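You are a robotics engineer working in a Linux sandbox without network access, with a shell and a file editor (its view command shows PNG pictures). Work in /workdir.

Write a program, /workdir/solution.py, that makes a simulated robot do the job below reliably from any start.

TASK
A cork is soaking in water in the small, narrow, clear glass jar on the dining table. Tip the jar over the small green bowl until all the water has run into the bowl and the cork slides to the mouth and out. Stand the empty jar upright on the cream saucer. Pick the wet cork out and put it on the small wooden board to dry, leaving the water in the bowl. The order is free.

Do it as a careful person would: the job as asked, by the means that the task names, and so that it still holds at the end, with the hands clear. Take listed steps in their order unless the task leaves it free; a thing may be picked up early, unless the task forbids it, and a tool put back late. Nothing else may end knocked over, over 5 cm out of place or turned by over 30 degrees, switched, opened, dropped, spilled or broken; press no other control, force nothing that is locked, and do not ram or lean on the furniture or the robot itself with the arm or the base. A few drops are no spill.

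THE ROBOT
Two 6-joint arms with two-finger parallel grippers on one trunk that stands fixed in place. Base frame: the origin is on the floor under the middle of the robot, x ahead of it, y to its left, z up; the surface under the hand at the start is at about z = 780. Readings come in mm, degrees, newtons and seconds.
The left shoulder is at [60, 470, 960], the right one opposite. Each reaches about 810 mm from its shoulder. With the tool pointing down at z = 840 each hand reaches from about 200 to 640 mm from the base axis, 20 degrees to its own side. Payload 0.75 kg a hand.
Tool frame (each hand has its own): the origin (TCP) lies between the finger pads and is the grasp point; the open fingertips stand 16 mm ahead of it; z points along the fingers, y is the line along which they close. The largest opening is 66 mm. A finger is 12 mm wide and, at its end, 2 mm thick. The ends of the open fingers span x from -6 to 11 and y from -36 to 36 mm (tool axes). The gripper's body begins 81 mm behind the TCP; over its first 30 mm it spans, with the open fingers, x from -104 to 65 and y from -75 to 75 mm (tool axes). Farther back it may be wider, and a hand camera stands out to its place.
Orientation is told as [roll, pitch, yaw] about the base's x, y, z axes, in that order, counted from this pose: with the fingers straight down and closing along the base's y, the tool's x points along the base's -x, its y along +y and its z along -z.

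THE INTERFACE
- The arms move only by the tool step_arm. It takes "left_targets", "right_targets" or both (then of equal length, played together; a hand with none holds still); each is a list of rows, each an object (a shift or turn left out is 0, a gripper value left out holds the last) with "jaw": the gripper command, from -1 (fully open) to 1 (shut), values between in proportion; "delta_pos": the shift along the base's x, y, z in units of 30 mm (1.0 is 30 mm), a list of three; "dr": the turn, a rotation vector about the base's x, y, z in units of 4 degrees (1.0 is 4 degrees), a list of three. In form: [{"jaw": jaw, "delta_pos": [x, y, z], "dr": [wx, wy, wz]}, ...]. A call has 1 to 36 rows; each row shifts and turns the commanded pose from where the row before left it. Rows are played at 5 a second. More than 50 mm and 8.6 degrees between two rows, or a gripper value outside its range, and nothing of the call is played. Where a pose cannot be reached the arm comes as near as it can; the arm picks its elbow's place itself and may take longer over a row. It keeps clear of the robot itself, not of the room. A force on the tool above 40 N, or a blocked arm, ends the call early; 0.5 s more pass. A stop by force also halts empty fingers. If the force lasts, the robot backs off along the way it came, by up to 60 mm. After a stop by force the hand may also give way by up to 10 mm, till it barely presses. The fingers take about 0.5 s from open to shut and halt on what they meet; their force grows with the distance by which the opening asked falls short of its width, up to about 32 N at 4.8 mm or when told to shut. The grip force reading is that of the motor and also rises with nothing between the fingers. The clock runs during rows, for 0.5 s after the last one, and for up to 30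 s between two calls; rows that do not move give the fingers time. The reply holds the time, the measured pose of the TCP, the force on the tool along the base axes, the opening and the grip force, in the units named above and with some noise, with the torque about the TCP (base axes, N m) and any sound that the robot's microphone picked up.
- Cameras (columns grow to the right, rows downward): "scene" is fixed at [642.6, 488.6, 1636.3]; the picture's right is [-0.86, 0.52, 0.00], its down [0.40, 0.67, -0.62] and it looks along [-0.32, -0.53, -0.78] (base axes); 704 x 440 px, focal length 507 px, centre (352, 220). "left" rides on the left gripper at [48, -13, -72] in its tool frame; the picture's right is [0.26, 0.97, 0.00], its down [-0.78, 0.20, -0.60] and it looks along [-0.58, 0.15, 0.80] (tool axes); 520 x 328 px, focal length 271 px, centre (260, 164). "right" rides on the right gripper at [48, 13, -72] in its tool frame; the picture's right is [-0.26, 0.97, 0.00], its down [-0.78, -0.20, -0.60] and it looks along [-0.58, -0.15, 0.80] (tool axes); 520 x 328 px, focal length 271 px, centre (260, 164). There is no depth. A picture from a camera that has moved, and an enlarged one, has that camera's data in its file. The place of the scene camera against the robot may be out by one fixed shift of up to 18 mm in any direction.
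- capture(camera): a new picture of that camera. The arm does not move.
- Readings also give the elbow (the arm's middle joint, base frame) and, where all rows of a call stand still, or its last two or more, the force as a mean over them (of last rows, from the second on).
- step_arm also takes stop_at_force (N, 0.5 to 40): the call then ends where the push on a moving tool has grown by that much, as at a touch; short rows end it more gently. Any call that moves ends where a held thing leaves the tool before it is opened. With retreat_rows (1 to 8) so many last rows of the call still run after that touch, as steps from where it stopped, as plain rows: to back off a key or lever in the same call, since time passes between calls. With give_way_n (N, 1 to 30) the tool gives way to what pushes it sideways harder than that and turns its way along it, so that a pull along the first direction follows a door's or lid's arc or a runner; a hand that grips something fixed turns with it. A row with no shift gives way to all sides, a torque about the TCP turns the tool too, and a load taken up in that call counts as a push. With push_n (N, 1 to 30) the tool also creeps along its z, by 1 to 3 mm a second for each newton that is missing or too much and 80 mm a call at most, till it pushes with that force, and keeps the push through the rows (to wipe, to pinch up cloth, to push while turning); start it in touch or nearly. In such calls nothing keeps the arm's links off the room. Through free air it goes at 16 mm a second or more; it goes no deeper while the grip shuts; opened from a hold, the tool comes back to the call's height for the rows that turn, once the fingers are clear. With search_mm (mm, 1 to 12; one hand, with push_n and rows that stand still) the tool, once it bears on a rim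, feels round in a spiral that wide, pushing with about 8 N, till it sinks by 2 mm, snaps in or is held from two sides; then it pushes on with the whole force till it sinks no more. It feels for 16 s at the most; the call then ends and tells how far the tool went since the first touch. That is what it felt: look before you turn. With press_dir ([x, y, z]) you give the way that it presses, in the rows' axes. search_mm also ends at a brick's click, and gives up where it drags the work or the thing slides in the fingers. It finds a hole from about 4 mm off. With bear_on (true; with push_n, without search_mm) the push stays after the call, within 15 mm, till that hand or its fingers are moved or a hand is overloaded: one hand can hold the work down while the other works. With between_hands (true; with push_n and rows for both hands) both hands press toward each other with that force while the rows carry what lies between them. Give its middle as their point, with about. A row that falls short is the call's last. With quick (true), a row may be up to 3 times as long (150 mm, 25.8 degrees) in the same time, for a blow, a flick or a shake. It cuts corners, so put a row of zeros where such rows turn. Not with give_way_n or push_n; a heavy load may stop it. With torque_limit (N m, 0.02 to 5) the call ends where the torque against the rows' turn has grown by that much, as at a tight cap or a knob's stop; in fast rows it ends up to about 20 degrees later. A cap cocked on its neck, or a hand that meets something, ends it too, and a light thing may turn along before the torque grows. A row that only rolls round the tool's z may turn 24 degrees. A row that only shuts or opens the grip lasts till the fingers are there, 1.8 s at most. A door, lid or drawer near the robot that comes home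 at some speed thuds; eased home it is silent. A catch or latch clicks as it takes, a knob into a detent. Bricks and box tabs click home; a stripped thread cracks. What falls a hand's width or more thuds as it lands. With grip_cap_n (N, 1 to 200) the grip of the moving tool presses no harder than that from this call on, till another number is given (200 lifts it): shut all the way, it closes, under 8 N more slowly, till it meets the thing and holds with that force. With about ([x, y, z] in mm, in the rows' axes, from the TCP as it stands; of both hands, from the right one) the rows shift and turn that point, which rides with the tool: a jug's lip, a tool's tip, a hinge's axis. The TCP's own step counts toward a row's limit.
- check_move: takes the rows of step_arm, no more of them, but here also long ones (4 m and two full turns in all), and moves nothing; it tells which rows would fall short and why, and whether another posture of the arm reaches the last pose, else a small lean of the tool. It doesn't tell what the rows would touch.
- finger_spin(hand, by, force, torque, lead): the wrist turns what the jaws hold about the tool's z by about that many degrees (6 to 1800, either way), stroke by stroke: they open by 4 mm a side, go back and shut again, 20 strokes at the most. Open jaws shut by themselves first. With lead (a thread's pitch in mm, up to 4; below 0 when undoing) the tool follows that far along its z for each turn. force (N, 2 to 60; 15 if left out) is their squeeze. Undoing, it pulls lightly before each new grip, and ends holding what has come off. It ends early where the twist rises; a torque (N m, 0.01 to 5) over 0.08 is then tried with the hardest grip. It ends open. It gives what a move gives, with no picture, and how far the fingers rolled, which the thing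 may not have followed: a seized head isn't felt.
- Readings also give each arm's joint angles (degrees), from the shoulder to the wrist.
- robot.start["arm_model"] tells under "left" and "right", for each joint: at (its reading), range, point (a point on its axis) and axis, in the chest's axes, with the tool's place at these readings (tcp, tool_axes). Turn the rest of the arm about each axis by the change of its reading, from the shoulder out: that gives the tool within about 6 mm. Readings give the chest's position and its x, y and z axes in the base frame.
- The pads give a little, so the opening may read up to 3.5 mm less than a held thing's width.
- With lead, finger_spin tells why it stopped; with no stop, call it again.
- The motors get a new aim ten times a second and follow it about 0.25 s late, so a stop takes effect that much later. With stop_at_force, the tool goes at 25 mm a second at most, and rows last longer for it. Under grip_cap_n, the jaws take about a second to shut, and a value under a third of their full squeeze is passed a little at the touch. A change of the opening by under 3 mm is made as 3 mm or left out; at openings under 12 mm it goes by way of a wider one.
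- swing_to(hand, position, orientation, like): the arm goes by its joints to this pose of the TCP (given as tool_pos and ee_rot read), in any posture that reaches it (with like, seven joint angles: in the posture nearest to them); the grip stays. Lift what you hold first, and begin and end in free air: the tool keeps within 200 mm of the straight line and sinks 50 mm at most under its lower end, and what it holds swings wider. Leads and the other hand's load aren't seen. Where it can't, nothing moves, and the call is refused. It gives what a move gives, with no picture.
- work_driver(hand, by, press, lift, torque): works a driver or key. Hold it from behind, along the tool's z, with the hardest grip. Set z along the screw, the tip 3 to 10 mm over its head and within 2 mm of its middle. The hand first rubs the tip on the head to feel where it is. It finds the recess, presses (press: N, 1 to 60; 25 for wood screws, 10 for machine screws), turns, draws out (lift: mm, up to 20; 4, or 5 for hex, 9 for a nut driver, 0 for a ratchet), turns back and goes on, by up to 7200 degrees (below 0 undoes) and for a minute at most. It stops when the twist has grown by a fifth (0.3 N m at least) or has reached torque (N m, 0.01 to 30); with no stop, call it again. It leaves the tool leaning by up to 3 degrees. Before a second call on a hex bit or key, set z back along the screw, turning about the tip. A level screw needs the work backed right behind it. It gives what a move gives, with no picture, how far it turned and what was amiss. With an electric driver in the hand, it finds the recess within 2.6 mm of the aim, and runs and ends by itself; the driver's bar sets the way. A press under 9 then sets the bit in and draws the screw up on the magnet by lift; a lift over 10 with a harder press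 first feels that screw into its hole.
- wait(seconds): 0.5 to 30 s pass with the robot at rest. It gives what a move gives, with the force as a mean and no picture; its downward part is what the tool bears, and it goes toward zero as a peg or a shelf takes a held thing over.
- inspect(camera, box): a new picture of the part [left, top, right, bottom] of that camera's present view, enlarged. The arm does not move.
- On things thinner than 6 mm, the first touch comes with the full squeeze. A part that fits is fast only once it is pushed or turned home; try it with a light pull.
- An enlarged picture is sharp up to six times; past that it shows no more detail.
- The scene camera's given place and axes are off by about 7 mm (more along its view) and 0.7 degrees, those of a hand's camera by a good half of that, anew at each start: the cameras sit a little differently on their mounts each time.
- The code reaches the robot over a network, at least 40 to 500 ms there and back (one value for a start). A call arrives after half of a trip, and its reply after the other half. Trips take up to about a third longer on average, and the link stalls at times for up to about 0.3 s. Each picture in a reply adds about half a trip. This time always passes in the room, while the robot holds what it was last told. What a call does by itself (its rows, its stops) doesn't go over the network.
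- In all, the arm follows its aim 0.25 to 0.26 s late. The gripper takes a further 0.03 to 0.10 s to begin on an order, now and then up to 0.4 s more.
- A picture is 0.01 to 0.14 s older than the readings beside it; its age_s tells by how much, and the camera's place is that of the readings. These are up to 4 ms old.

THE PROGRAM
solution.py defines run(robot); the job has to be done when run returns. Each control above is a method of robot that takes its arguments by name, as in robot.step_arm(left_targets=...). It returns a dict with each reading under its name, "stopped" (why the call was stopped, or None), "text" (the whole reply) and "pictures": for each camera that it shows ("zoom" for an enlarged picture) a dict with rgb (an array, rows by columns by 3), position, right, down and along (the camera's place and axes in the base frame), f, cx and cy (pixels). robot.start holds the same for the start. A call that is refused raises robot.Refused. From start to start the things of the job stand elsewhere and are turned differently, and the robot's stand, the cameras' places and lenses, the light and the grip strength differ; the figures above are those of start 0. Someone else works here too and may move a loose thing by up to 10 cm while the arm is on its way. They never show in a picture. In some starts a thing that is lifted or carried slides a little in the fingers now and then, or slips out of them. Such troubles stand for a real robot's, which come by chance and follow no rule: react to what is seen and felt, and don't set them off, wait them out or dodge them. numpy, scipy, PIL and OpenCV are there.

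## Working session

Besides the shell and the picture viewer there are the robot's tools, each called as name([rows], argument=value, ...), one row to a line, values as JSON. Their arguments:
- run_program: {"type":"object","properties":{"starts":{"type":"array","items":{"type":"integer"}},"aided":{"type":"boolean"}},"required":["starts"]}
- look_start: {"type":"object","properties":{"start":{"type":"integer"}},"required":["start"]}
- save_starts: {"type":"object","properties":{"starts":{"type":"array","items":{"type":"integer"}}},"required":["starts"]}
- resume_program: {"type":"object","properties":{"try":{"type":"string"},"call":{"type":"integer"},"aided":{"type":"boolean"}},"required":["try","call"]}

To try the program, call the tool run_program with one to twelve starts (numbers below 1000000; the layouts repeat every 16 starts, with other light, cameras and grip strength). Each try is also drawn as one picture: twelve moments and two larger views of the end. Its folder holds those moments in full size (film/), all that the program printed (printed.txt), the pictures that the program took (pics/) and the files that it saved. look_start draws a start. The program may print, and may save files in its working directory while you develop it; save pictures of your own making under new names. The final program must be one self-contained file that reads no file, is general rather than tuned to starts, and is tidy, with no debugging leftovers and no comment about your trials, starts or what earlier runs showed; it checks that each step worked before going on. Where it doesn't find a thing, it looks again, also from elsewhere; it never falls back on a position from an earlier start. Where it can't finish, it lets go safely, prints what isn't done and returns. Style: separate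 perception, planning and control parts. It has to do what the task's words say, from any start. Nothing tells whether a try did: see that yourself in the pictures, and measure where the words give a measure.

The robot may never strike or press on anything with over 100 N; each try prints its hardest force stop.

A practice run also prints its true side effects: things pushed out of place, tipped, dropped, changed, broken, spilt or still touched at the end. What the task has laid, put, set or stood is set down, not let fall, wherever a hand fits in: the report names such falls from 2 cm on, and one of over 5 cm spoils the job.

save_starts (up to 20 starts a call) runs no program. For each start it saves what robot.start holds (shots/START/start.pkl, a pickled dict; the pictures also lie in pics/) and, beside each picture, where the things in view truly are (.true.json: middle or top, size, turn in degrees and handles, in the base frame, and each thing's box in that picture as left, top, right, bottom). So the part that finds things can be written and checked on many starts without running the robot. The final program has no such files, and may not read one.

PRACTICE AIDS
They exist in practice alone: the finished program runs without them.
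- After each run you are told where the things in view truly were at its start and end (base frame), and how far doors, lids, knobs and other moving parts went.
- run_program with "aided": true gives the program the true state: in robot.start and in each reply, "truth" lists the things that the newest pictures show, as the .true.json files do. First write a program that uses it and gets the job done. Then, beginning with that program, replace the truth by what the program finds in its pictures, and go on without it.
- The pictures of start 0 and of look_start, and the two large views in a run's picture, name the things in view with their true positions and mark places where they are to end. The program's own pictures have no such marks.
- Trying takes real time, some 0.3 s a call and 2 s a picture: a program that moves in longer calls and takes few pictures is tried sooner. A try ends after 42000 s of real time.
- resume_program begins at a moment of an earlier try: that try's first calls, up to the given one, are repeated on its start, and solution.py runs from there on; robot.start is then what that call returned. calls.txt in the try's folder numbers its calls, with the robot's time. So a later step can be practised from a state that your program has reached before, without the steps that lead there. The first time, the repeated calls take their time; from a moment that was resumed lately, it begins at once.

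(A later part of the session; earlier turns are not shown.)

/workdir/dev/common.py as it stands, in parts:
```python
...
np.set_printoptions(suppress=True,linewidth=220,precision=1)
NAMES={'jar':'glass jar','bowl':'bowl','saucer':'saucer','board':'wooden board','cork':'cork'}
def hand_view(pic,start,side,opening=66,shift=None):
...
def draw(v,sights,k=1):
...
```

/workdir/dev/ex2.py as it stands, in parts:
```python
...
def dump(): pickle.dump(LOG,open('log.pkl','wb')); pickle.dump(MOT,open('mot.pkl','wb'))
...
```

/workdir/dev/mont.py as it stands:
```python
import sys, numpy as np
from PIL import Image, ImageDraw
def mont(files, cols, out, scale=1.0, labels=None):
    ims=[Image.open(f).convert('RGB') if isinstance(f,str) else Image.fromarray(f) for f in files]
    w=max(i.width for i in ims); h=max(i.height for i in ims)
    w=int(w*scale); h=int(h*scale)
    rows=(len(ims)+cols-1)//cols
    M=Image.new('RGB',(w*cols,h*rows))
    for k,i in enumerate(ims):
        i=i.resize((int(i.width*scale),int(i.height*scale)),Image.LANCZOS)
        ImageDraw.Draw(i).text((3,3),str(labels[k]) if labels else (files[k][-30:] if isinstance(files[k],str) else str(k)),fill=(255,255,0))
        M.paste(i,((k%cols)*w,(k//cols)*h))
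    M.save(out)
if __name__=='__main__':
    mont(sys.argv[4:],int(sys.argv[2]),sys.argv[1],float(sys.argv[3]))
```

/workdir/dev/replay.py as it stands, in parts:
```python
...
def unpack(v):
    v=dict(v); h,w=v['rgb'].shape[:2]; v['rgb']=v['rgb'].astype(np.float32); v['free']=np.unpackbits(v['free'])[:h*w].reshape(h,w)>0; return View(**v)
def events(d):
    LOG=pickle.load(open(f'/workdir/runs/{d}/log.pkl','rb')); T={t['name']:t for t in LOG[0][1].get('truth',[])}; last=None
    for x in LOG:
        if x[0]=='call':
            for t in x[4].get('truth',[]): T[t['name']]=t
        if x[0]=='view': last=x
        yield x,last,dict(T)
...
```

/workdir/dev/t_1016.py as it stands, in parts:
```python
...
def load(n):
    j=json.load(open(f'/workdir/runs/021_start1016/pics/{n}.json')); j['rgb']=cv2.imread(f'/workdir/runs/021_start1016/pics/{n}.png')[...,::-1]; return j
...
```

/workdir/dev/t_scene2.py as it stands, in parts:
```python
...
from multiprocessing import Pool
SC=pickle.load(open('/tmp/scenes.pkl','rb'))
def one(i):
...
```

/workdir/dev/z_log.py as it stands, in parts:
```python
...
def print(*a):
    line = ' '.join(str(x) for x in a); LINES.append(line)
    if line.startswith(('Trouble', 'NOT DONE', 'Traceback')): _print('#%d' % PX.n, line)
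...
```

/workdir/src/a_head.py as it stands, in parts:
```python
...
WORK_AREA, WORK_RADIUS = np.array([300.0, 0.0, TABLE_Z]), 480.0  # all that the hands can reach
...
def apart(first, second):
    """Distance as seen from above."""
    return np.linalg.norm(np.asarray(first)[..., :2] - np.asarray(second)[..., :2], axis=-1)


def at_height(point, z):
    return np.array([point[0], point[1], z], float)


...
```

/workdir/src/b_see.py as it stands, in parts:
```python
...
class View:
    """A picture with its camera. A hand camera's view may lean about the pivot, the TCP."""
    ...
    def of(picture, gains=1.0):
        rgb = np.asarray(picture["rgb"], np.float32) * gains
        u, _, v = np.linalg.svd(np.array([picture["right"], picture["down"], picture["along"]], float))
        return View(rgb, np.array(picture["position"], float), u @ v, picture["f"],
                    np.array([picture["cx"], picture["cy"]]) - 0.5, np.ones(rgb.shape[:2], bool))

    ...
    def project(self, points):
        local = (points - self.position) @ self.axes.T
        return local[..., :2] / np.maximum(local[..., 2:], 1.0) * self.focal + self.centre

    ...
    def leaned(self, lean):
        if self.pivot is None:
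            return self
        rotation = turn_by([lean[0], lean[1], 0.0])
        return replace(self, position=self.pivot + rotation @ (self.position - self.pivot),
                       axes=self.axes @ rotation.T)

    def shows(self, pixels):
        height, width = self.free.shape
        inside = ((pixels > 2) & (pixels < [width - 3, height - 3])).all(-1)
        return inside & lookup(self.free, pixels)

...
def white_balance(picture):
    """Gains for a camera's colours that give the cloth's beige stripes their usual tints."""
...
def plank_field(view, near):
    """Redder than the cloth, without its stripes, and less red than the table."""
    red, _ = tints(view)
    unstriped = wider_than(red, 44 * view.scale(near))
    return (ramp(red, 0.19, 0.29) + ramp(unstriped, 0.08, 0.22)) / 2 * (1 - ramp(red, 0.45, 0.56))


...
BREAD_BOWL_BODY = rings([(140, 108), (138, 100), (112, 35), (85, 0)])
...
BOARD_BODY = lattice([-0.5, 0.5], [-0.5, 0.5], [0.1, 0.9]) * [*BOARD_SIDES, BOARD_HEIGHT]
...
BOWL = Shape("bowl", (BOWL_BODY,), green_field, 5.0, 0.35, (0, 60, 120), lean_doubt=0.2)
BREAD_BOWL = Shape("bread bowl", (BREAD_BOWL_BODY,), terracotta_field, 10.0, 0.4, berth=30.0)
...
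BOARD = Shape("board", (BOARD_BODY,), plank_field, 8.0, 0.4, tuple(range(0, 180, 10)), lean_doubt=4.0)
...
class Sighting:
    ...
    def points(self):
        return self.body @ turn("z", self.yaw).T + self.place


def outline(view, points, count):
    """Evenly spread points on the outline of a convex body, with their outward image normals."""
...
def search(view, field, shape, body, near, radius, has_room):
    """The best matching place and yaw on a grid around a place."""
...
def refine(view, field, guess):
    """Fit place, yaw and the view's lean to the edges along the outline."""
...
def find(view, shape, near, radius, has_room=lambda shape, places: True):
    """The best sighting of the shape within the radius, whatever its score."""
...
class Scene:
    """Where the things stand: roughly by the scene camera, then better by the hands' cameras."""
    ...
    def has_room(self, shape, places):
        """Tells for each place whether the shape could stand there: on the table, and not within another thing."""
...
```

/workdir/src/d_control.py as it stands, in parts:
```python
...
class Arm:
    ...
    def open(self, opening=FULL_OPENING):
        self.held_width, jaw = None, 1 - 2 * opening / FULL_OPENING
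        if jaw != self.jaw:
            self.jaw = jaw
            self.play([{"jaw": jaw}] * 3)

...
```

View /workdir/dev/m0.png

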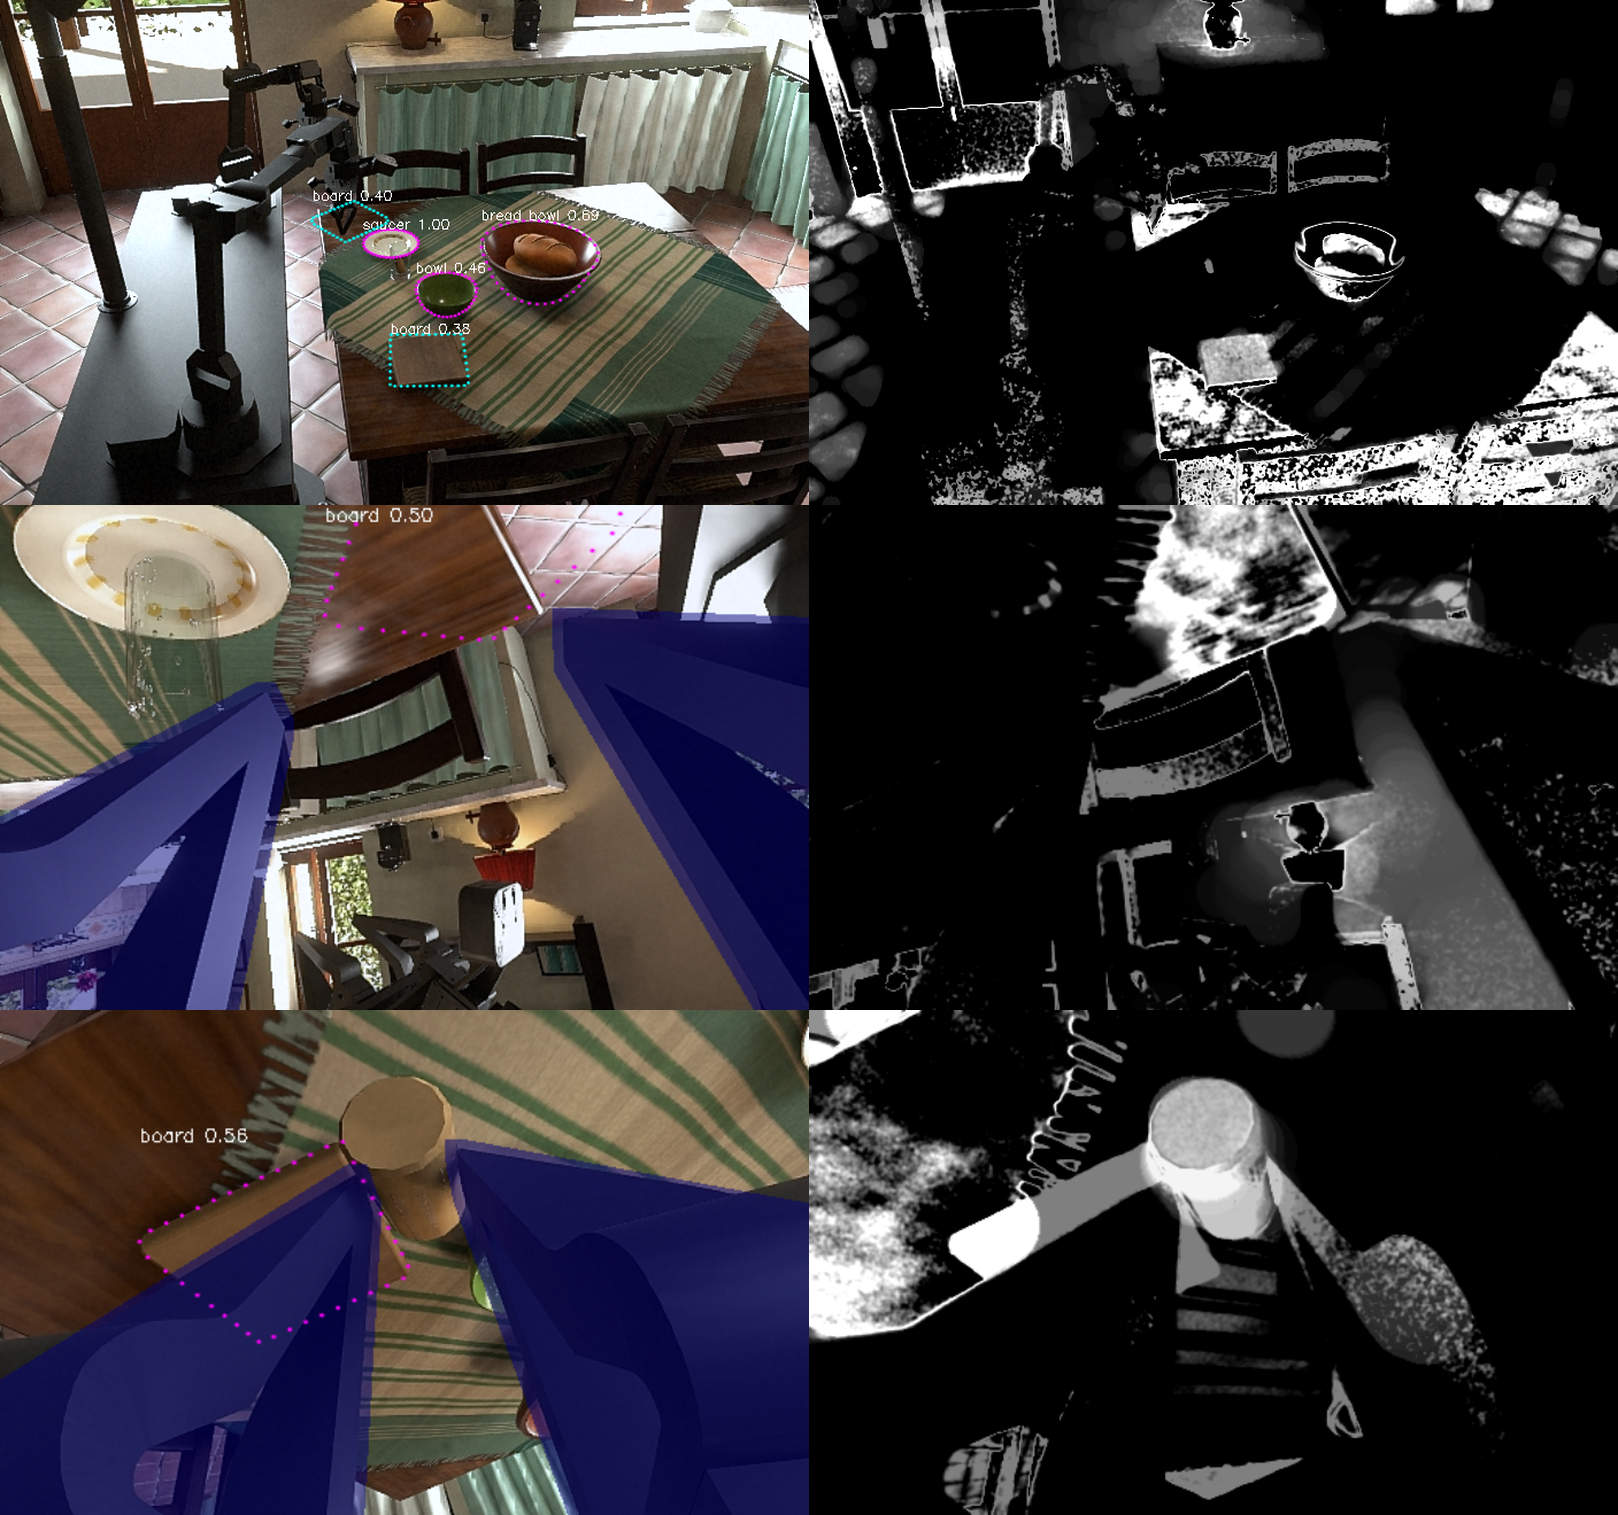

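```bash
cd /workdir/dev && python - <<'EOF'
import pickle,numpy as np
np.set_printoptions(suppress=True,precision=2,linewidth=200)
R=pickle.load(open('/tmp/sc2.pkl','rb'))
for n,A in R:
    for k in range(3):
        if A[k,6]>58: print(n,k,A[k])
B=np.array([A[2] for n,A in R])
print(np.percentile(B[:,2],[0,1,5,25,50,75,100]))
for n,A in R:
    if A[2,3]>0.3: print(n,A[2])
EOF
```

```text
15 1 [ 18.92  58.39   0.97   0.4  711.34 121.    61.38]
15 2 [  17.92   57.15    0.43    0.25  431.05 -428.21   59.66]
1016 2 [-20.15   3.19   0.38   0.4  333.27 363.59 657.95]
2035 2 [  11.72   16.83    0.78    0.4   328.62 -365.85  196.07]
2048 0 [ 49.    46.31   0.84   0.09 482.63  32.86  67.41]
2048 1 [ 53.77  52.88   0.99   0.47 339.61 345.18  75.15]
2048 2 [ 44.7   43.7    0.64   0.34 342.49 483.87  62.85]
441 1 [ 29.7  -56.35   0.99   0.47 534.14  46.15  63.7 ]
[0.28 0.44 0.52 0.6  0.68 0.77 0.86]
1 [ -16.85  -10.48    0.78    0.31  366.06 -390.11   19.87]
2 [ -5.44  -1.43   0.64   0.42 332.7  416.4    5.7 ]
3 [  6.13  13.43   0.75   0.41 389.16 453.86  14.34]
4 [  0.46  -0.05   0.61   0.35 327.77 404.93   0.44]
5 [-14.99 -31.31   0.84   0.3  683.51 111.27  34.76]
7 [-13.58  12.65   0.75   0.38 351.47 354.76  18.39]
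9 [   3.19   14.11    0.57    0.37  614.32 -171.2    14.25]
10 [ -8.25  -4.16   0.84   0.33 366.83 330.16   9.18]
13 [  -9.56   21.77    0.77    0.41  305.95 -461.66   23.66]
102 [  22.8    11.3     0.53    0.53  382.18 -475.94   25.41]
103 [ -4.14 -23.94   0.66   0.37 324.64 331.84  24.08]
106 [-12.31  -0.91   0.77   0.39 315.41 403.56  12.31]
107 [ -11.77   34.19    0.55    0.39  408.58 -465.37   36.48]
108 [  -6.14   11.19    0.54    0.38  650.29 -246.76   10.92]
109 [ -8.38  -3.12   0.8    0.4  429.85 365.05   8.9 ]
112 [-14.18 -24.31   0.56   0.31 735.23 118.76  28.28]
115 [-20.8  -21.74   0.68   0.39 312.1  394.46  30.17]
122 [ -0.41 -13.71   0.76   0.31 347.89 480.71  13.88]
126 [   2.67   -4.9     0.55    0.31  310.52 -319.48    4.82]
127 [ 13.26 -30.7    0.72   0.35 325.83 456.91  33.54]
131 [ 40.64  -1.82   0.57   0.35 323.47 434.36  40.61]
134 [ -36.21    8.15    0.56    0.3   589.13 -217.41   37.14]
135 [ 17.27   5.79   0.83   0.3  307.47 407.48  18.28]
305 [   3.86   16.59    0.76    0.39  380.17 -431.76   16.97]
306 [-18.69   5.28   0.79   0.36 315.62 423.51  19.34]
313 [  -9.34   -2.14    0.79    0.32  625.46 -233.7     9.57]
315 [ -0.47  13.39   0.51   0.41 324.07 383.75  18.85]
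316 [ -3.18   3.96   0.44   0.31 326.66 324.37   5.32]
317 [   1.44  -25.28    0.65    0.32  363.72 -480.45   25.34]
322 [   8.9   -24.26    0.63    0.38  690.84 -256.25   30.56]
326 [   1.9    45.04    0.64    0.35  370.18 -433.12   45.04]
327 [ 13.2  -12.28   0.7    0.33 379.16 279.78  18.13]
328 [  4.31 -26.11   0.7    0.31 325.09 356.52  26.38]
329 [  37.88  -23.88    0.68    0.32  677.99 -178.01   44.65]
338 [-24.3   -7.95   0.83   0.31 732.95 181.01  25.55]
339 [ -12.28    5.61    0.71    0.51  411.89 -428.96   13.6 ]
347 [   3.82  -18.11    0.81    0.33  470.68 -442.03   18.17]
354 [  28.31    4.4     0.64    0.43  437.14 -420.57   24.54]
355 [ -6.39   8.16   0.6    0.31 393.04 422.82  10.43]
357 [ -9.31   9.28   0.6    0.31 697.07 150.23  13.15]
358 [  4.37  13.24   0.65   0.3  520.6  424.93  13.29]
1016 [-20.15   3.19   0.38   0.4  333.27 363.59 657.95]
2000 [ -25.39   -5.47    0.8     0.36  337.82 -289.37   25.96]
2015 [-16.51 -11.34   0.61   0.41 376.67 317.61  20.21]
2018 [  -7.01  -12.92    0.64    0.32  318.78 -415.37   14.7 ]
2020 [  26.68   12.45    0.72    0.31  643.68 -276.9    35.72]
2021 [-16.6    8.06   0.67   0.36 313.82 429.24  18.48]
2029 [   3.09  -19.75    0.58    0.31  375.9  -475.97   20.12]
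2030 [-24.41  -6.03   0.57   0.36 485.37 437.75  25.19]
2035 [  11.72   16.83    0.78    0.4   328.62 -365.85  196.07]
2036 [  -4.44   26.26    0.54    0.34  355.34 -415.88   26.63]
2037 [ -3.03   6.44   0.73   0.39 393.13 398.75   7.08]
2039 [  -7.3     1.82    0.68    0.38  317.63 -480.18    7.73]
2047 [-31.93  -4.38   0.79   0.41 346.16 335.22  32.2 ]
2048 [ 44.7   43.7    0.64   0.34 342.49 483.87  62.85]
2050 [ -2.34  13.32   0.77   0.32 360.49 382.45  13.59]
2054 [ 15.69   2.97   0.77   0.32 401.38 432.43  16.02]
2056 [   1.28    3.69    0.77    0.38  655.71 -309.08    4.22]
2058 [ -1.2   -9.93   0.59   0.37 328.34 350.44   6.45]
2059 [  24.09   -7.61    0.71    0.34  675.99 -222.12   25.08]
2060 [-10.28   6.62   0.73   0.32 508.14 373.42  12.14]
2067 [ 18.25 -35.31   0.72   0.47 390.39 403.81  39.67]
2069 [-10.38  -6.06   0.79   0.42 329.55 415.39  11.97]
2074 [  5.81  -3.36   0.79   0.35 554.36 421.36   6.79]
2076 [ 15.98  37.4    0.66   0.39 384.65 421.96  40.7 ]
2078 [ -0.72  -0.52   0.8    0.3  352.97 325.13   0.71]
19 [  7.85 -21.26   0.71   0.34 372.21 423.62  22.67]
25 [  15.1    24.58    0.78    0.32  317.48 -388.55   28.79]
28 [ -0.9  -12.48   0.77   0.4  373.74 282.53  12.5 ]
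200 [  12.02   -3.48    0.57    0.46  657.21 -248.04   12.58]
400 [  3.97  25.49   0.55   0.38 360.38 400.57  25.75]
403 [   7.24   27.08    0.8     0.34  321.34 -431.32   27.9 ]
405 [ -3.13   8.24   0.66   0.43 346.96 405.63   8.93]
408 [ -21.25   16.52    0.62    0.42  670.08 -268.22   27.11]
409 [ -14.24  -23.7     0.56    0.31  389.97 -468.44   26.52]
411 [  4.83  10.36   0.53   0.3  327.29 361.98  11.43]
416 [  -7.31   13.73    0.77    0.3   655.45 -190.58   15.61]
423 [ -26.39  -14.05    0.62    0.37  404.22 -463.39   29.98]
425 [  10.16  -15.17    0.45    0.33  649.98 -235.76   24.82]
435 [  -1.96    5.02    0.6     0.32  321.28 -432.12    5.37]
447 [   5.74   15.15    0.67    0.36  416.22 -457.79   16.05]
448 [ -2.31  -9.21   0.52   0.33 339.52 341.66   9.48]
457 [  17.1     2.41    0.62    0.43  637.76 -177.18   17.34]
460 [  0.99  33.35   0.81   0.41 353.76 379.76  33.39]
```

```bash
cd /workdir/dev && cat > t_2035.py <<'EOF'
from common import *
SC={n:(p,T) for n,p,T in pickle.load(open('/tmp/scenes.pkl','rb'))}
ims=[]
for n in (2035,102,337):
    pic,T=SC[n]; sc=Scene(pic); v=View.of(pic,sc.gains); f=plank_field(v,WORK_AREA).astype(np.float32)
    g=search(v,f,BOARD,BOARD_BODY,T['wooden board'],70,lambda s,p:True); g2=search(v,f,BOARD,BOARD_BODY,WORK_AREA,WORK_RADIUS,sc.has_room)
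    print(n,sc.gains,'coarse true',g.score,g.place,g.yaw,'room',sc.has_room(BOARD,g.place[None]),'coarse best',g2.score,g2.place,'refined true',refine(v,f,g).score,refine(v,f,g2).score)
    ims+=[draw(v,list(sc)+[find(v,BOARD,T['wooden board'],70)]),np.repeat((np.clip(f,0,1)*255).astype(np.uint8)[...,None],3,2)]
mont(ims,2,'m0.png',1.15,['']*len(ims))
EOF
python t_2035.py
```

```text
2035 [1.  1.  0.9] coarse true 0.7284467220306396 [ 482. -218.  781.] 90 room [False] coarse best 0.3773641188939412 [ 336. -364.  781.] refined true 0.7953323364257813 0.3965427080790202
102 [1.  1.  1.1] coarse true 0.5550253788630167 [ 440. -268.  781.] 0 room [ True] coarse best 0.5668629805246989 [ 440. -268.  781.] refined true 0.5203366279602051 0.5203366279602051
337 [1.  1.  0.9] coarse true 0.31908686955769855 [ 408. -226.  781.] 170 room [ True] coarse best 0.3387235800425212 [ 408. -244.  781.] refined true 0.2885406494140625 0.24907776514689128
```

View /workdir/dev/m0.png

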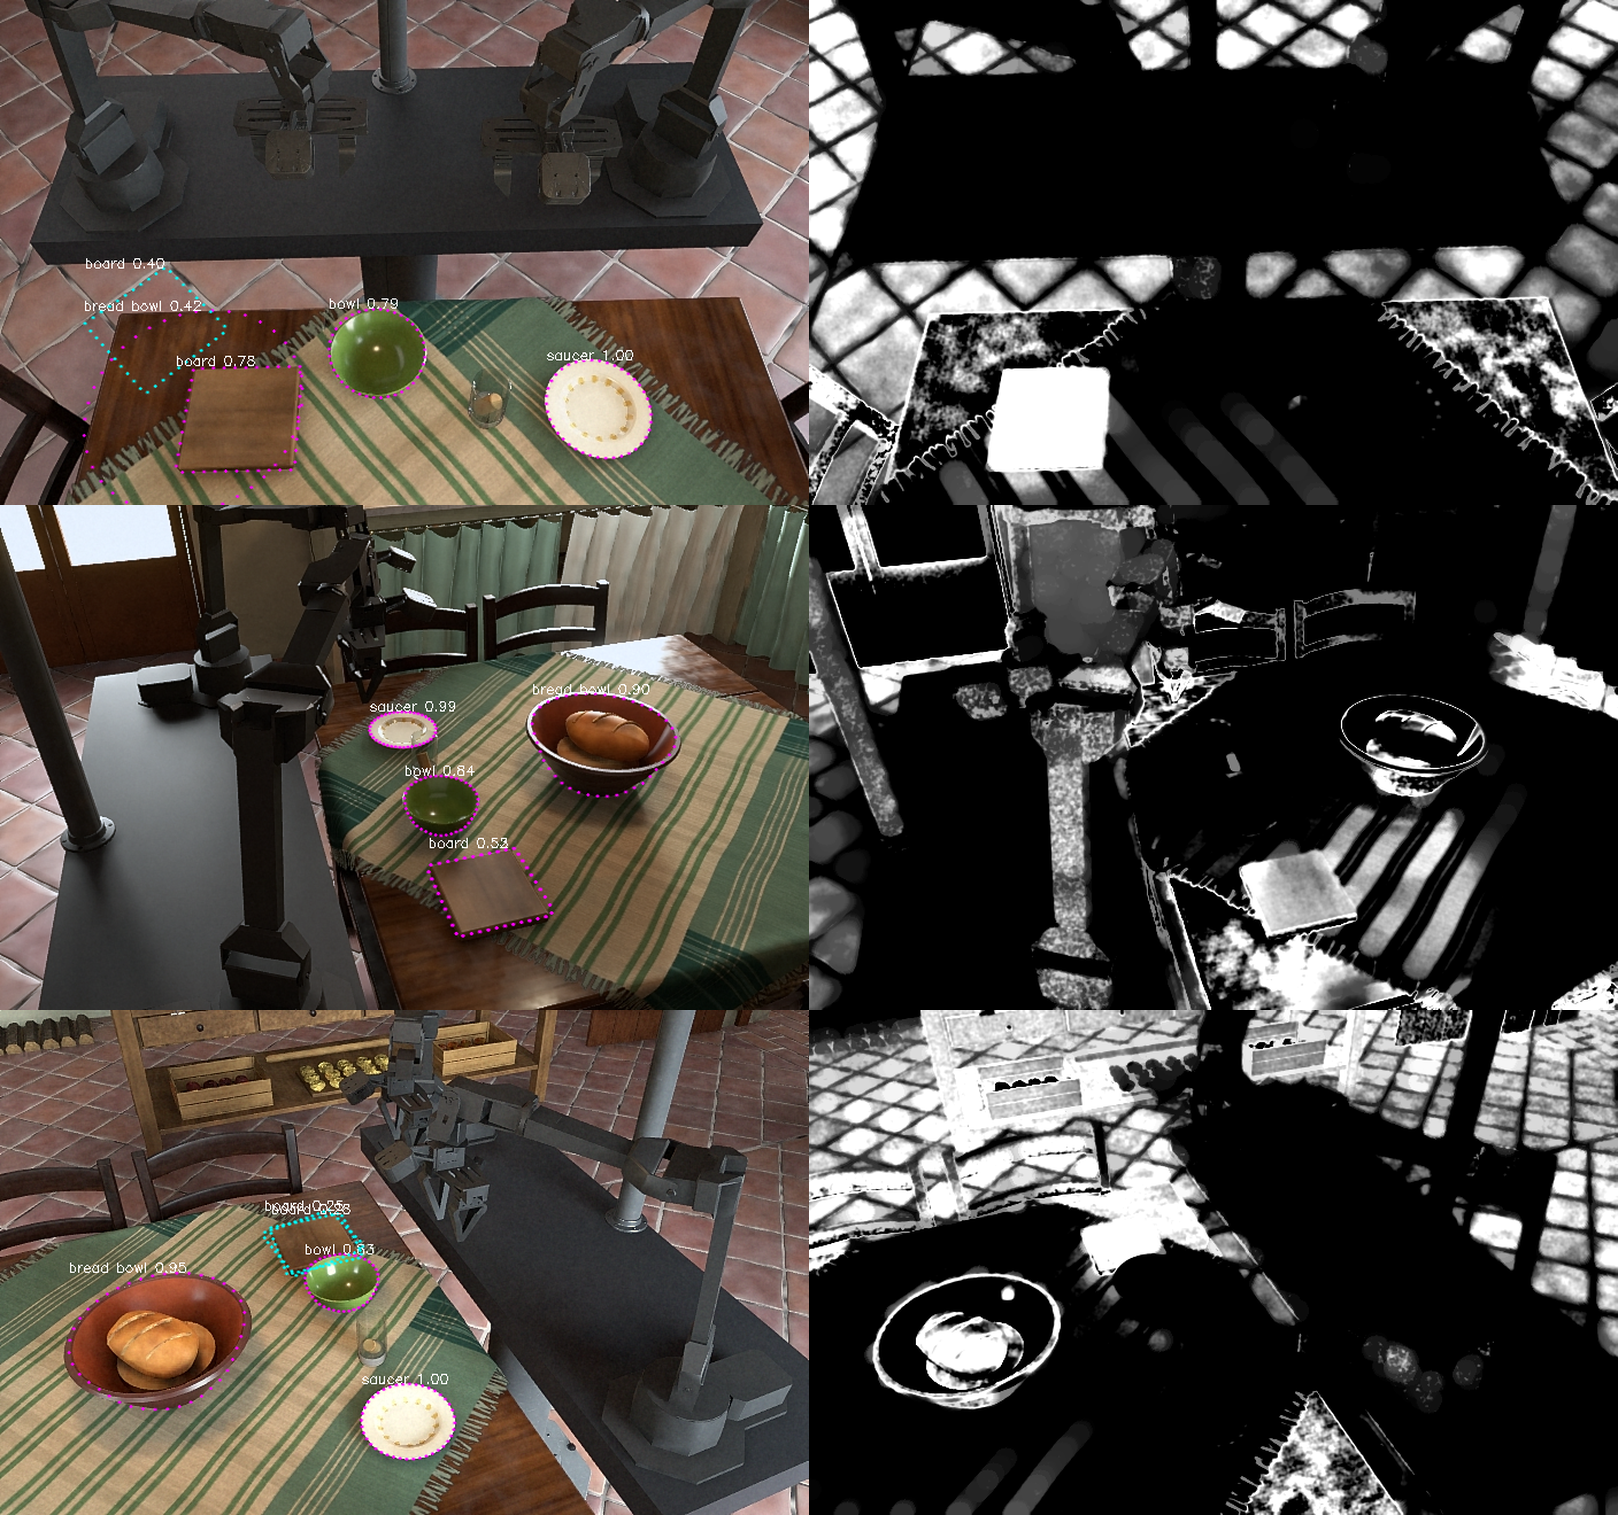

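```bash
cd /workdir/dev && cat t_bfit2.py; cat z_log.py; ls ../runs | sed 's/_start.*//' | sort | uniq -c
```

```text
from replay import *
data=pickle.load(open('/tmp/bfit.pkl','rb'))
src=open('/workdir/src/b_see.py').read(); src=src[src.index('def refine'):src.index('def find(')]
def trial(name,rep=(),**kw):
    s=src
    for a,b in rep: assert a in s; s=s.replace(a,b)
    env=dict(M.__dict__); exec(s,env); R={True:[],False:[]}; sp=[]
    for d,held,v,f,g,tb in data:
        r=env['refine'](v,f,replace(g,shape=replace(BOARD,**kw))); R[held].append((apart(r.place,tb),r.score))
        if d[-3:] in('444','428'): sp.append('%s%.0f(%.1f,%.1f)'%('H'*held,apart(r.place,tb),*r.lean))
    print('%-14s'%name,*['%s mean %.1f 2nd %.0f max %.0f score %.2f min %.2f |'%(h,np.mean(R[h],0)[0],np.sort(np.array(R[h])[:,0])[-2],np.max(R[h],0)[0],np.mean(R[h],0)[1],np.min(R[h],0)[1]) for h in (False,True)],*sp)
sched="(2 * margin + 3, margin + 2, margin / 2 + 2, 2.5)"
trial('base')
trial('lean4',lean_doubt=4.)
trial('more',[(sched,"(2 * margin + 3, 2 * margin + 3, margin + 2, margin+2, margin / 2 + 2, margin/2+2, 2.5)")])
trial('more lean4',[(sched,"(2 * margin + 3, 2 * margin + 3, margin + 2, margin+2, margin / 2 + 2, margin/2+2, 2.5)")],lean_doubt=4.)
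trial('nfev',[("max_nfev=12","max_nfev=40")])
trial('z4 lean4',lean_doubt=4.,height_doubt=4.)
trial('z2 lean6',lean_doubt=6.,height_doubt=3.)


# ---------------- development logging
import pickle, time, traceback
np.set_printoptions(suppress=True, linewidth=220, precision=1)
LOG = []
_print = print
LINES = []
def print(*a):
    line = ' '.join(str(x) for x in a); LINES.append(line)
    if line.startswith(('Trouble', 'NOT DONE', 'Traceback')): _print('#%d' % PX.n, line)
_run, _find, _follow, _share, _view = run, find, Arm.follow, share, Arm.view
class Proxy:
    def __init__(s, robot): s.r = robot; s.start = robot.start; s.Refused = robot.Refused; s.n = 0; s.clock = 0
    def __getattr__(s, name):
        def call(**kw):
            r = getattr(s.r, name)(**kw); s.n += 1; s.clock = r.get('clock', s.clock)
            LOG.append(('call', s.n, name, kw, {k: v for k, v in r.items() if k != 'pictures'}))
            extra = [l for l in r['text'].split('\n') if l and 'clock' in r and not l.startswith(('left_', 'right_', 'chest', 'clock', 'truth')) and 'allow a turn' not in l and 'stops so far' not in l]
            if extra or r['stopped']: print('   TEXT', r['stopped'], extra)
            if 'truth' in r:
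                for t in r['truth']:
                    if 'foot_top_z' in t:
                        now = (np.array(t['centre']), t.get('tilt')); old = TRUE.get(t['name'])
                        if old is None or np.linalg.norm(now[0] - old[0]) > 1.9 or abs(now[1] - old[1]) > 2:
                            if t['name'] in ('glass jar', 'cork', 'bowl', 'saucer', 'wooden board') or old: print('      true', t['name'], now[0], 'tilt', now[1], 'yaw', t['yaw'])
                            TRUE[t['name']] = now
            if name == 'step_arm' and len({tuple(x) for x in kw.get('left_targets', kw.get('right_targets'))}) == 1:
                side = 'left' if 'left_targets' in kw else 'right'; print('#%d jaw' % s.n, r[side + '_gripper_width'], r[side + '_grip_force'], r[side + '_tool_pos'])
            return r
        return call
TRUE = {}
def find(view, shape, near, radius, *a, **k):
    t = time.process_time(); s = _find(view, shape, near, radius, *a, **k); full = shape if any(v is shape for v in globals().values()) else [v for v in globals().values() if isinstance(v, Shape) and v.field is shape.field and v.name == shape.name and v.least_score == shape.least_score and any(b is s.body for b in v.bodies)][-1]; bi = [i for i, b in enumerate(full.bodies) if b is s.body][0]
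    print('#%d   find %s %.2f' % (PX.n, shape.name, s.score), 'b%d' % bi, s.place, 'yaw %.0f' % s.yaw, 'lean', np.array(s.lean), 'moved', s.place - near, '%.2fs' % (time.process_time() - t))
    LOG.append(('find', PX.n, [n for n, v in globals().items() if v is full][0], pack(view) if view.pivot is None else None, (near, radius, (), {}), (s.place, s.yaw, s.score, s.lean, bi)))
    return s
def pack(view): return dict(view.__dict__, rgb=view.rgb.astype(np.float16), free=np.packbits(view.free))
def share(view, field, points):
    x = _share(view, field, points); print('#%d   share %s %.3f' % (PX.n, field.__name__, x))
    LOG.append(('share', PX.n, field.__name__, points, x)); return x
def follow(s, poses, in_free_air=True):
    q0 = s.kin.joints(*s.pose, s.bend); trim = s.trim.copy(); way = s.way.copy()
    try: return _follow(s, poses, in_free_air)
    finally:
        q = s.kin.joints(*s.pose, s.bend); qd = s.kin.joints(*poses[-1], s.bend); r = [x for x in LOG if x[0] == 'call'][-1][4]
        LOG.append(('move', PX.n, s.side, q0, qd, q, s.kin.joints(*s.aim, s.bend), way, s.way.copy(), trim, in_free_air))
        print('#%d %s t=%.1f n=%d' % (PX.n, s.side[0], PX.clock, len(poses)), poses[-1][0], 'err', s.position - poses[-1][0], 'dq', q - qd, 'way', ''.join('-0+'[int(w) + 1] for w in s.way), 'F', r.get(s.side + '_wrist_force'), 'w', s.opening)
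def view(s):
    old = s.camera.shift; v = _view(s)
    if np.linalg.norm(s.camera.shift - old) > .5: print('      mount', s.side, s.camera.shift)
    LOG.append(('view', PX.n, s.side, pack(v), s.pose, s.opening, s.holding))
    return v
Arm.follow, Arm.view = follow, view
def run(robot):
    global PX
    PX = Proxy(robot); LOG.append(('start', robot.start))
    for t in robot.start.get('truth', []):
        if t['name'] in ('glass jar', 'cork', 'bowl', 'saucer', 'wooden board'): TRUE[t['name']] = (np.array(t['centre']), t['tilt']); print('      true', t['name'], t['centre'])
    try: _run(PX)
    except Exception: print(traceback.format_exc())
    finally: pickle.dump(LOG, open('log.pkl', 'wb')); open('log.txt', 'w').write('\n'.join(LINES) + '\n')
      1 002
      1 003
      3 004
     12 005
      1 006
      1 007
     12 010
     12 011
     12 015
      8 016
      8 017
     12 018
      1 019
     12 020
     12 021
```

```bash
cd /workdir/dev && cat > t_bread.py <<'EOF'
from common import *
from multiprocessing import Pool
SC=pickle.load(open('/tmp/scenes.pkl','rb'))
def one(i):
    n,pic,T=SC[i]
    sc=Scene.__new__(Scene); sc.gains,sc.shift,sc.things=white_balance(pic),np.zeros(3),{}
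    v=View.of(pic,sc.gains); sc.things[BOWL]=find(v,BOWL,T['bowl'],70); tb=T['saucer']+[334,-254,0]
    s=find(v,BREAD_BOWL,tb,80); s2=find(v,BREAD_BOWL,sc[BOWL].place,WORK_RADIUS,lambda shp,P:sc.has_room(shp,P)&(apart(P,tb)>150))
    vis=v.shows(v.project(outline(v,BREAD_BOWL_BODY+tb,48)[0])).mean()
    return n,np.array([*(s.place-tb)[:2],s.score,vis,s2.score,*s2.place[:2],apart(tb,T['bowl'])])
if __name__=='__main__':
    R=Pool(2).map(one,range(len(SC))); np.set_printoptions(precision=2); pickle.dump(R,open('/tmp/bread.pkl','wb'))
    print('lowest true'); [print(n,n%16,a) for n,a in sorted(R,key=lambda r:r[1][2])[:30]]
    print('highest false'); [print(n,n%16,a) for n,a in sorted(R,key=lambda r:-r[1][4])[:25]]
EOF
time python t_bread.py
```

```text
lowest true
2035 3 [ -55.14   15.68    0.      0.      0.33  500.21 -244.12  412.24]
352 0 [ -86.     18.53    0.04    0.      0.34  404.7  -310.62  404.62]
2016 0 [-11.43   4.47   0.17   0.06   0.24 398.33 396.99 404.62]
13 13 [ -19.03   21.96    0.26    0.12    0.33  385.62 -334.43  441.96]
2039 7 [ -12.05   -0.7     0.32    0.17    0.38  431.43 -510.3   405.51]
459 11 [ -23.4    24.86    0.38    0.21    0.25  439.   -280.56  297.13]
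109 13 [ -12.13    0.71    0.41    0.25    0.43  431.93 -538.84  441.96]
2057 9 [   0.71    8.87    0.42    0.31    0.38  420.53 -265.74  257.1 ]
2029 13 [  2.05 -17.56   0.43   0.25   0.33 535.26 253.07 441.96]
300 12 [  -4.58   12.12    0.43    0.29    0.44  457.7  -283.17  293.63]
114 2 [ -19.88    0.15    0.46    0.27    0.4   440.08 -209.46  373.1 ]
211 3 [-19.17 -21.89   0.49   1.     0.28 313.7  378.31 412.24]
2037 5 [ -11.48    1.87    0.53    0.31    0.36  486.19 -320.67  402.1 ]
2036 4 [  -6.88   18.38    0.55    0.31    0.36  409.63 -226.74  355.61]
2066 2 [ 23.42 -22.06   0.56   1.     0.31 349.05 381.81 373.1 ]
436 4 [  33.73  -20.4     0.59    0.48    0.43  420.23 -256.38  355.61]
2012 12 [ -11.35   -3.19    0.62    0.35    0.36  447.04 -290.84  293.63]
7 7 [-19.14   1.19   0.65   1.     0.25 332.18 323.39 405.51]
312 8 [-18.93 -35.71   0.65   1.     0.28 377.75 336.7  257.6 ]
123 11 [   1.69  -14.21    0.65    0.44    0.29  482.28 -271.6   297.13]
2062 14 [-15.07 -26.77   0.66   1.     0.12 519.53 183.26 405.74]
129 1 [  3.11 -25.77   0.68   1.     0.18 411.08 329.62 343.01]
355 3 [-15.11  -2.74   0.69   1.     0.28 371.99 386.39 412.24]
319 15 [ -4.81 -32.27   0.7    1.     0.18 537.58 147.96 411.83]
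450 2 [ -8.55  -7.85   0.72   1.     0.23 483.71 281.78 373.1 ]
317 13 [  3.82 -29.46   0.73   0.46   0.36 478.32 250.59 441.96]
2045 13 [  -6.84   -7.2     0.73    1.      0.29  412.85 -432.57  441.96]
322 2 [  -8.37  -38.43    0.73    0.88    0.33  470.82 -361.18  373.1 ]
4 4 [   6.4    -5.06    0.75    1.      0.33  341.1  -421.45  355.61]
2047 15 [ -35.96  -10.68    0.76    0.92    0.3   458.42 -408.11  411.83]
highest false
408 8 [ -24.79    0.85    0.82    0.56    0.51  421.85 -492.78  257.6 ]
2046 14 [-18.32  35.51   0.84   1.     0.46 326.35 328.13 405.74]
2060 12 [ -16.78   15.94    0.88    1.      0.45  382.44 -555.44  293.63]
331 11 [  -7.75   33.76    0.92    0.81    0.44  417.35 -521.38  297.13]
300 12 [  -4.58   12.12    0.43    0.29    0.44  457.7  -283.17  293.63]
457 9 [  10.6     4.64    0.91    1.      0.43  431.73 -506.53  257.1 ]
2056 8 [   4.     18.83    0.93    0.77    0.43  425.99 -534.86  257.6 ]
109 13 [ -12.13    0.71    0.41    0.25    0.43  431.93 -538.84  441.96]
436 4 [  33.73  -20.4     0.59    0.48    0.43  420.23 -256.38  355.61]
2067 3 [   9.46  -35.59    0.93    0.67    0.43  483.58 -333.25  412.24]
204 12 [ 17.81  26.33   0.97   1.     0.42 842.14  51.09 293.63]
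443 11 [-13.7   14.4    0.86   0.5    0.42 474.15 330.99 297.13]
310 6 [   0.79    0.69    0.93    1.      0.42  389.2  -266.71  355.28]
2079 15 [ -8.57  -2.33   0.94   0.88   0.42 502.04 273.85 411.83]
12 12 [-12.7   -1.02   0.91   0.75   0.42 459.03 275.72 293.63]
321 1 [  14.23   13.14    0.9     1.      0.42  378.8  -513.85  343.01]
2006 6 [  22.21    6.42    0.94    0.85    0.41  444.22 -400.09  355.28]
101 5 [ -10.73  -22.98    0.93    1.      0.4   357.11 -268.45  402.1 ]
311 7 [-16.17   8.55   0.93   0.83   0.4  445.53 283.23 405.51]
132 4 [-17.09   8.26   0.95   1.     0.4  382.02 341.88 355.61]
2027 11 [  4.93  -7.09   0.77   1.     0.4  321.55 317.02 297.13]
454 6 [   5.2     4.88    0.85    0.92    0.4   456.23 -368.34  355.28]
114 2 [ -19.88    0.15    0.46    0.27    0.4   440.08 -209.46  373.1 ]
2033 1 [ -19.89  -18.61    0.82    1.      0.4   373.81 -535.5   343.01]
308 4 [  8.69   6.6    0.92   0.9    0.4  412.74 332.64 355.61]
real	0m34.740s
user	1m0.807s
sys	0m2.910s
```

```bash
cd /workdir/dev && cat replay.py; cat t_bfit.py; cat mock.py | head -120
```

```text
"""replay logged finds with the present perception code: replay.py filter[+] run..."""
from common import *
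import S as M
def unpack(v):
    v=dict(v); h,w=v['rgb'].shape[:2]; v['rgb']=v['rgb'].astype(np.float32); v['free']=np.unpackbits(v['free'])[:h*w].reshape(h,w)>0; return View(**v)
def events(d):
    LOG=pickle.load(open(f'/workdir/runs/{d}/log.pkl','rb')); T={t['name']:t for t in LOG[0][1].get('truth',[])}; last=None
    for x in LOG:
        if x[0]=='call':
            for t in x[4].get('truth',[]): T[t['name']]=t
        if x[0]=='view': last=x
        yield x,last,dict(T)
def finds(d):
    for x,last,T in events(d):
        if x[0]=='find': yield x[1],x[2],unpack(x[3] or last[3]),x[4],x[5],T
def sight(name,place,yaw,score,lean,body=0):
    sh=getattr(M,name); return Sighting(sh,sh.bodies[min(body,len(sh.bodies)-1)],place,yaw,score,lean)
def show(ims,lab,cols=4,out='m0.png'):
    mont(ims,cols,'/workdir/dev/'+out,min(1800/cols/ims[0].shape[1],1500/ims[0].shape[0]/((len(ims)+cols-1)//cols)),lab)
if __name__=='__main__':
    ims=[];lab=[]; redo=sys.argv[1].endswith('+'); want=sys.argv[1].strip('+').split(',')
    for d in sys.argv[2:]:
        for n,name,v,(near,radius,a,k),(place,yaw,score,lean,*rest),T in finds(d):
            if name not in want or v.pivot is None: continue
            s=sight(name,place,yaw,score,lean,*rest)
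            if redo: s=find(v,s.shape,near,radius); print(d,n,name,'%.2f -> %.2f'%(score,s.score),s.place-place,s.lean)
            ims.append(draw(v,[s])); lab.append(f'{d} #{n}')
    show(ims,lab)
from replay import *
import inspect
data=[]
for d in sorted(x for x in os.listdir('../runs') if x[:3] in('015','016','018')):
    if not os.path.exists(f'../runs/{d}/log.pkl'): continue
    k=0
    for x,lv,T in events(d):
        if x[0]=='find' and x[2]=='BOARD' and x[3] is None and (lv[6] or k==0):
            k=1; v=unpack(lv[3]); near,radius=x[4][:2]; f=plank_field(v,near).astype(np.float32)
            g=search(v,f,BOARD,BOARD_BODY,near,radius,lambda s,p:True); data.append((d,lv[6],v,f,g,np.array(T['wooden board']['centre'])))
pickle.dump(data,open('/tmp/bfit.pkl','wb'))
"""kinematic mock: friction joints, perception replaced by truth"""
from common import *
import S as M
class Mock:
    class Refused(Exception): pass
    def __init__(s,n):
        s.start=pickle.load(open(f'/workdir/shots/{n}/start.pkl','rb')); TT=json.load(open(f'/workdir/shots/{n}/pics/000_scene.true.json'))['things']
        T={t['name']:at_height(t['centre'],781) for t in TT}; s.T={k:T[v] for k,v in NAMES.items() if v in T}; s.T['cork']=s.T['bowl']+[12,22,5]; s.T['bread bowl']=s.T['jar']+[334,-94,0]; s.yaw=37.*n
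        s.k={a:Kinematics(s.start,a) for a in('left','right')}; s.aim={a:(np.array(s.start[a+'_tool_pos']),gt.rot_of(s.start[a+'_ee_rot'])) for a in s.k}
        s.q={a:s.k[a].joints(*s.aim[a],1) for a in s.k}; s.w={a:65.9 for a in s.k}; s.clock=0; s.calls=0; s.pics=0; s.floor={'left':-1e9,'right':-1e9}; s.poured=0; s.shares=[.5,0.]
    def reply(s):
        r={'stopped':None,'text':'','clock':s.clock}
        for a in s.k:
            p,R=s.k[a].pose(s.q[a]); fl=s.floor_at(a,p); push=5+max(0,fl-p[2]); p[2]=max(p[2],fl)
            r[a+'_tool_pos']=p; r[a+'_ee_rot']=Rotation.from_matrix(R@FINGERS_DOWN).as_euler('xyz',degrees=True); r[a+'_gripper_width']=s.w[a]; r[a+'_joint angles']=np.insert(s.q[a],2,0); r[a+'_grip_force']=0; r[a+'_wrist_force']=[0,0,push]
        return r
    def floor_at(s,a,p):
        if a=='left': return (851 if apart(p,s.T['saucer'])<40 else 846) if s.w[a]<50 else 0
        return 820 if apart(p,s.T['board'])<70 else 803
    def step_arm(s,left_targets=None,right_targets=None,**k):
        a='left' if left_targets else 'right'; rows=left_targets or right_targets; assert 1<=len(rows)<=36; json.dumps(rows); s.calls+=1
        for r in rows:
            d=np.array(r.get('delta_pos',[0,0,0]))*30.; w=np.array(r.get('dr',[0,0,0]))*4.; assert np.linalg.norm(d)<=50 and np.linalg.norm(w)<=8.6 and -1<=r['jaw']<=1
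            s.aim[a]=(s.aim[a][0]+d,turn_by(w)@s.aim[a][1]); qc=s.k[a].joints(*s.aim[a],np.sign(s.q[a][4]))+[0,1.3,.4,0,0,0]; h=np.array([.1,1.1,.4,.1,.1,.1]); s.q[a]=np.clip(s.q[a],qc-h,qc+h)
            s.w[a]=(1-r['jaw'])*33 if r['jaw']<1 else 47 if a=='left' else 21; s.clock+=.2
        s.clock+=.7; return s.reply()
    def swing_to(s,hand,position,orientation,like):
        json.dumps([position,orientation,like]); s.aim[hand]=(np.array(position),gt.rot_of(orientation)); s.q[hand]=s.k[hand].joints(*s.aim[hand],np.sign(like[5]))+[0,1,0,0,0,0]; s.clock+=3.4; s.calls+=1; return s.reply()
    def wait(s,seconds): s.clock+=seconds; return s.reply()
    def capture(s,camera): s.pics+=1; s.clock+=.15; return {'pictures':{camera:s.start['pictures'][camera]},'text':'','stopped':None}
def fake(view,shape,near,radius,*a,**k):
    p=R.T[shape.name]
    if shape.name=='cork' and apart(near,R.T['board'])<80: p=R.T['board']+20*UP
    if shape.name=='jar' and apart(near,R.T['saucer'])<20: p=R.T['saucer']+5*UP
    return Sighting(shape,shape.bodies[0],p+np.random.randn(3)*1,R.yaw,.9 if apart(p,near)<=radius else .1,np.zeros(2))
M.find=fake; SL=[25.0]*0; M.held_jar_slide=lambda v:SL.pop() if SL else 0.; M.share=lambda v,f,p:0.; M.mount_shift=lambda *a:np.zeros(3)
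if len(sys.argv)>1:
    exec(open('/workdir/dev/z_log.py').read().replace("pickle.dump(LOG, open('log.pkl', 'wb')); open('log.txt', 'w').write","_print"),M.__dict__)
for n in ([int(sys.argv[1])] if len(sys.argv)>1 else range(16)):
    R=Mock(n); M.print=M.print if len(sys.argv)>1 else lambda *a:None if a[0].startswith('Done') else print(*a); M.run(R); print(n,'clock %.0f calls %d pics %d'%(R.clock,R.calls,R.pics))
```

```bash
cd /workdir/dev && cat > t_bfalse.py <<'EOF'
from replay import *
from multiprocessing import Pool
def one(d):
    out=[]; k=0
    for x,lv,T in events(d):
        if x[0]=='find' and x[2]=='BOARD' and x[3] is None:
            v=unpack(lv[3]); tb=at_height(T['wooden board']['centre'],781); near=x[4][0]
            s=find(v,BOARD,near,130)
            s2=find(v,BOARD,near,260,lambda sh,P:(P[:,0]>315)&(apart(P,tb)>120))
            l=v.leaned(s.lean); vis=v.shows(l.project(outline(l,s.points(),120)[0])).mean()
            l=v.leaned(s2.lean); vis2=v.shows(l.project(outline(l,s2.points(),120)[0])).mean()
            out.append((d,x[1],lv[6],s.score,apart(s.place,tb),vis,s2.score,s2.place,vis2))
    return out
if __name__=='__main__':
    D=sorted(x for x in os.listdir('../runs') if x[:3] in('015','016','017','018','020') and os.path.exists(f'../runs/{x}/log.pkl') and 'truth' in pickle.load(open(f'../runs/{x}/log.pkl','rb'))[0][1])
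    R=[r for o in Pool(2).map(one,D) for r in o]; pickle.dump(R,open('/tmp/bfalse.pkl','wb')); np.set_printoptions(precision=2)
    for held in (False,True):
        Q=[r for r in R if r[2]==held]; print('held',held,len(Q),'true',np.sort([r[3] for r in Q])[:10],'vis',np.percentile([r[5] for r in Q],[0,10,50,100]),'err',np.sort([r[4] for r in Q])[-4:])
        for r in sorted(Q,key=lambda r:-r[6])[:8]: print('   false',r[0],r[1],'%.2f'%r[6],r[7],'vis %.2f'%r[8],'true %.2f'%r[3])
EOF
time python t_bfalse.py
```

```text
held False 148 true [0.55 0.61 0.65 0.67 0.67 0.67 0.68 0.68 0.68 0.69] vis [0.53 0.58 0.73 1.  ] err [18.2  18.93 25.41 26.49]
   false 018_start439 64 0.31 [ 496.47 -526.61  781.28] vis 0.69 true 0.81
   false 018_start443 66 0.31 [ 470.93 -429.91  780.77] vis 0.49 true 0.84
   false 018_start447 44 0.28 [ 547.02 -511.55  779.12] vis 0.60 true 0.82
   false 018_start447 82 0.26 [ 528.25 -508.86  780.34] vis 0.39 true 0.85
   false 018_start445 107 0.25 [ 529.05 -529.5   780.54] vis 0.56 true 0.91
   false 020_start476 43 0.24 [ 545.87 -550.6   780.72] vis 0.44 true 0.86
   false 017_start431 41 0.24 [ 500.18 -589.3   780.94] vis 0.41 true 0.87
   false 018_start436 46 0.24 [ 507.13 -448.19  781.98] vis 0.67 true 0.81
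held True 47 true [0.49 0.51 0.51 0.52 0.55 0.57 0.59 0.6  0.6  0.61] vis [0.47 0.56 0.6  0.68] err [11.33 11.35 25.84 41.78]
   false 015_start401 65 0.33 [ 413.28 -345.08  780.75] vis 0.54 true 0.78
   false 015_start411 76 0.31 [ 475.38 -387.2   782.16] vis 0.57 true 0.69
   false 018_start437 62 0.30 [ 419.02 -404.9   780.58] vis 0.56 true 0.77
   false 020_start448 67 0.28 [ 476.   -404.75  780.73] vis 0.32 true 0.68
   false 020_start456 70 0.28 [ 350.18 -287.13  787.28] vis 0.33 true 0.73
   false 016_start425 111 0.28 [ 420.13 -345.81  784.12] vis 0.59 true 0.84
   false 016_start428 98 0.26 [ 482.48 -442.89  782.53] vis 0.71 true 0.92
   false 020_start472 69 0.26 [ 344.78 -289.57  784.71] vis 0.30 true 0.89
real	1m31.899s
user	2m34.655s
sys	0m4.335s
```

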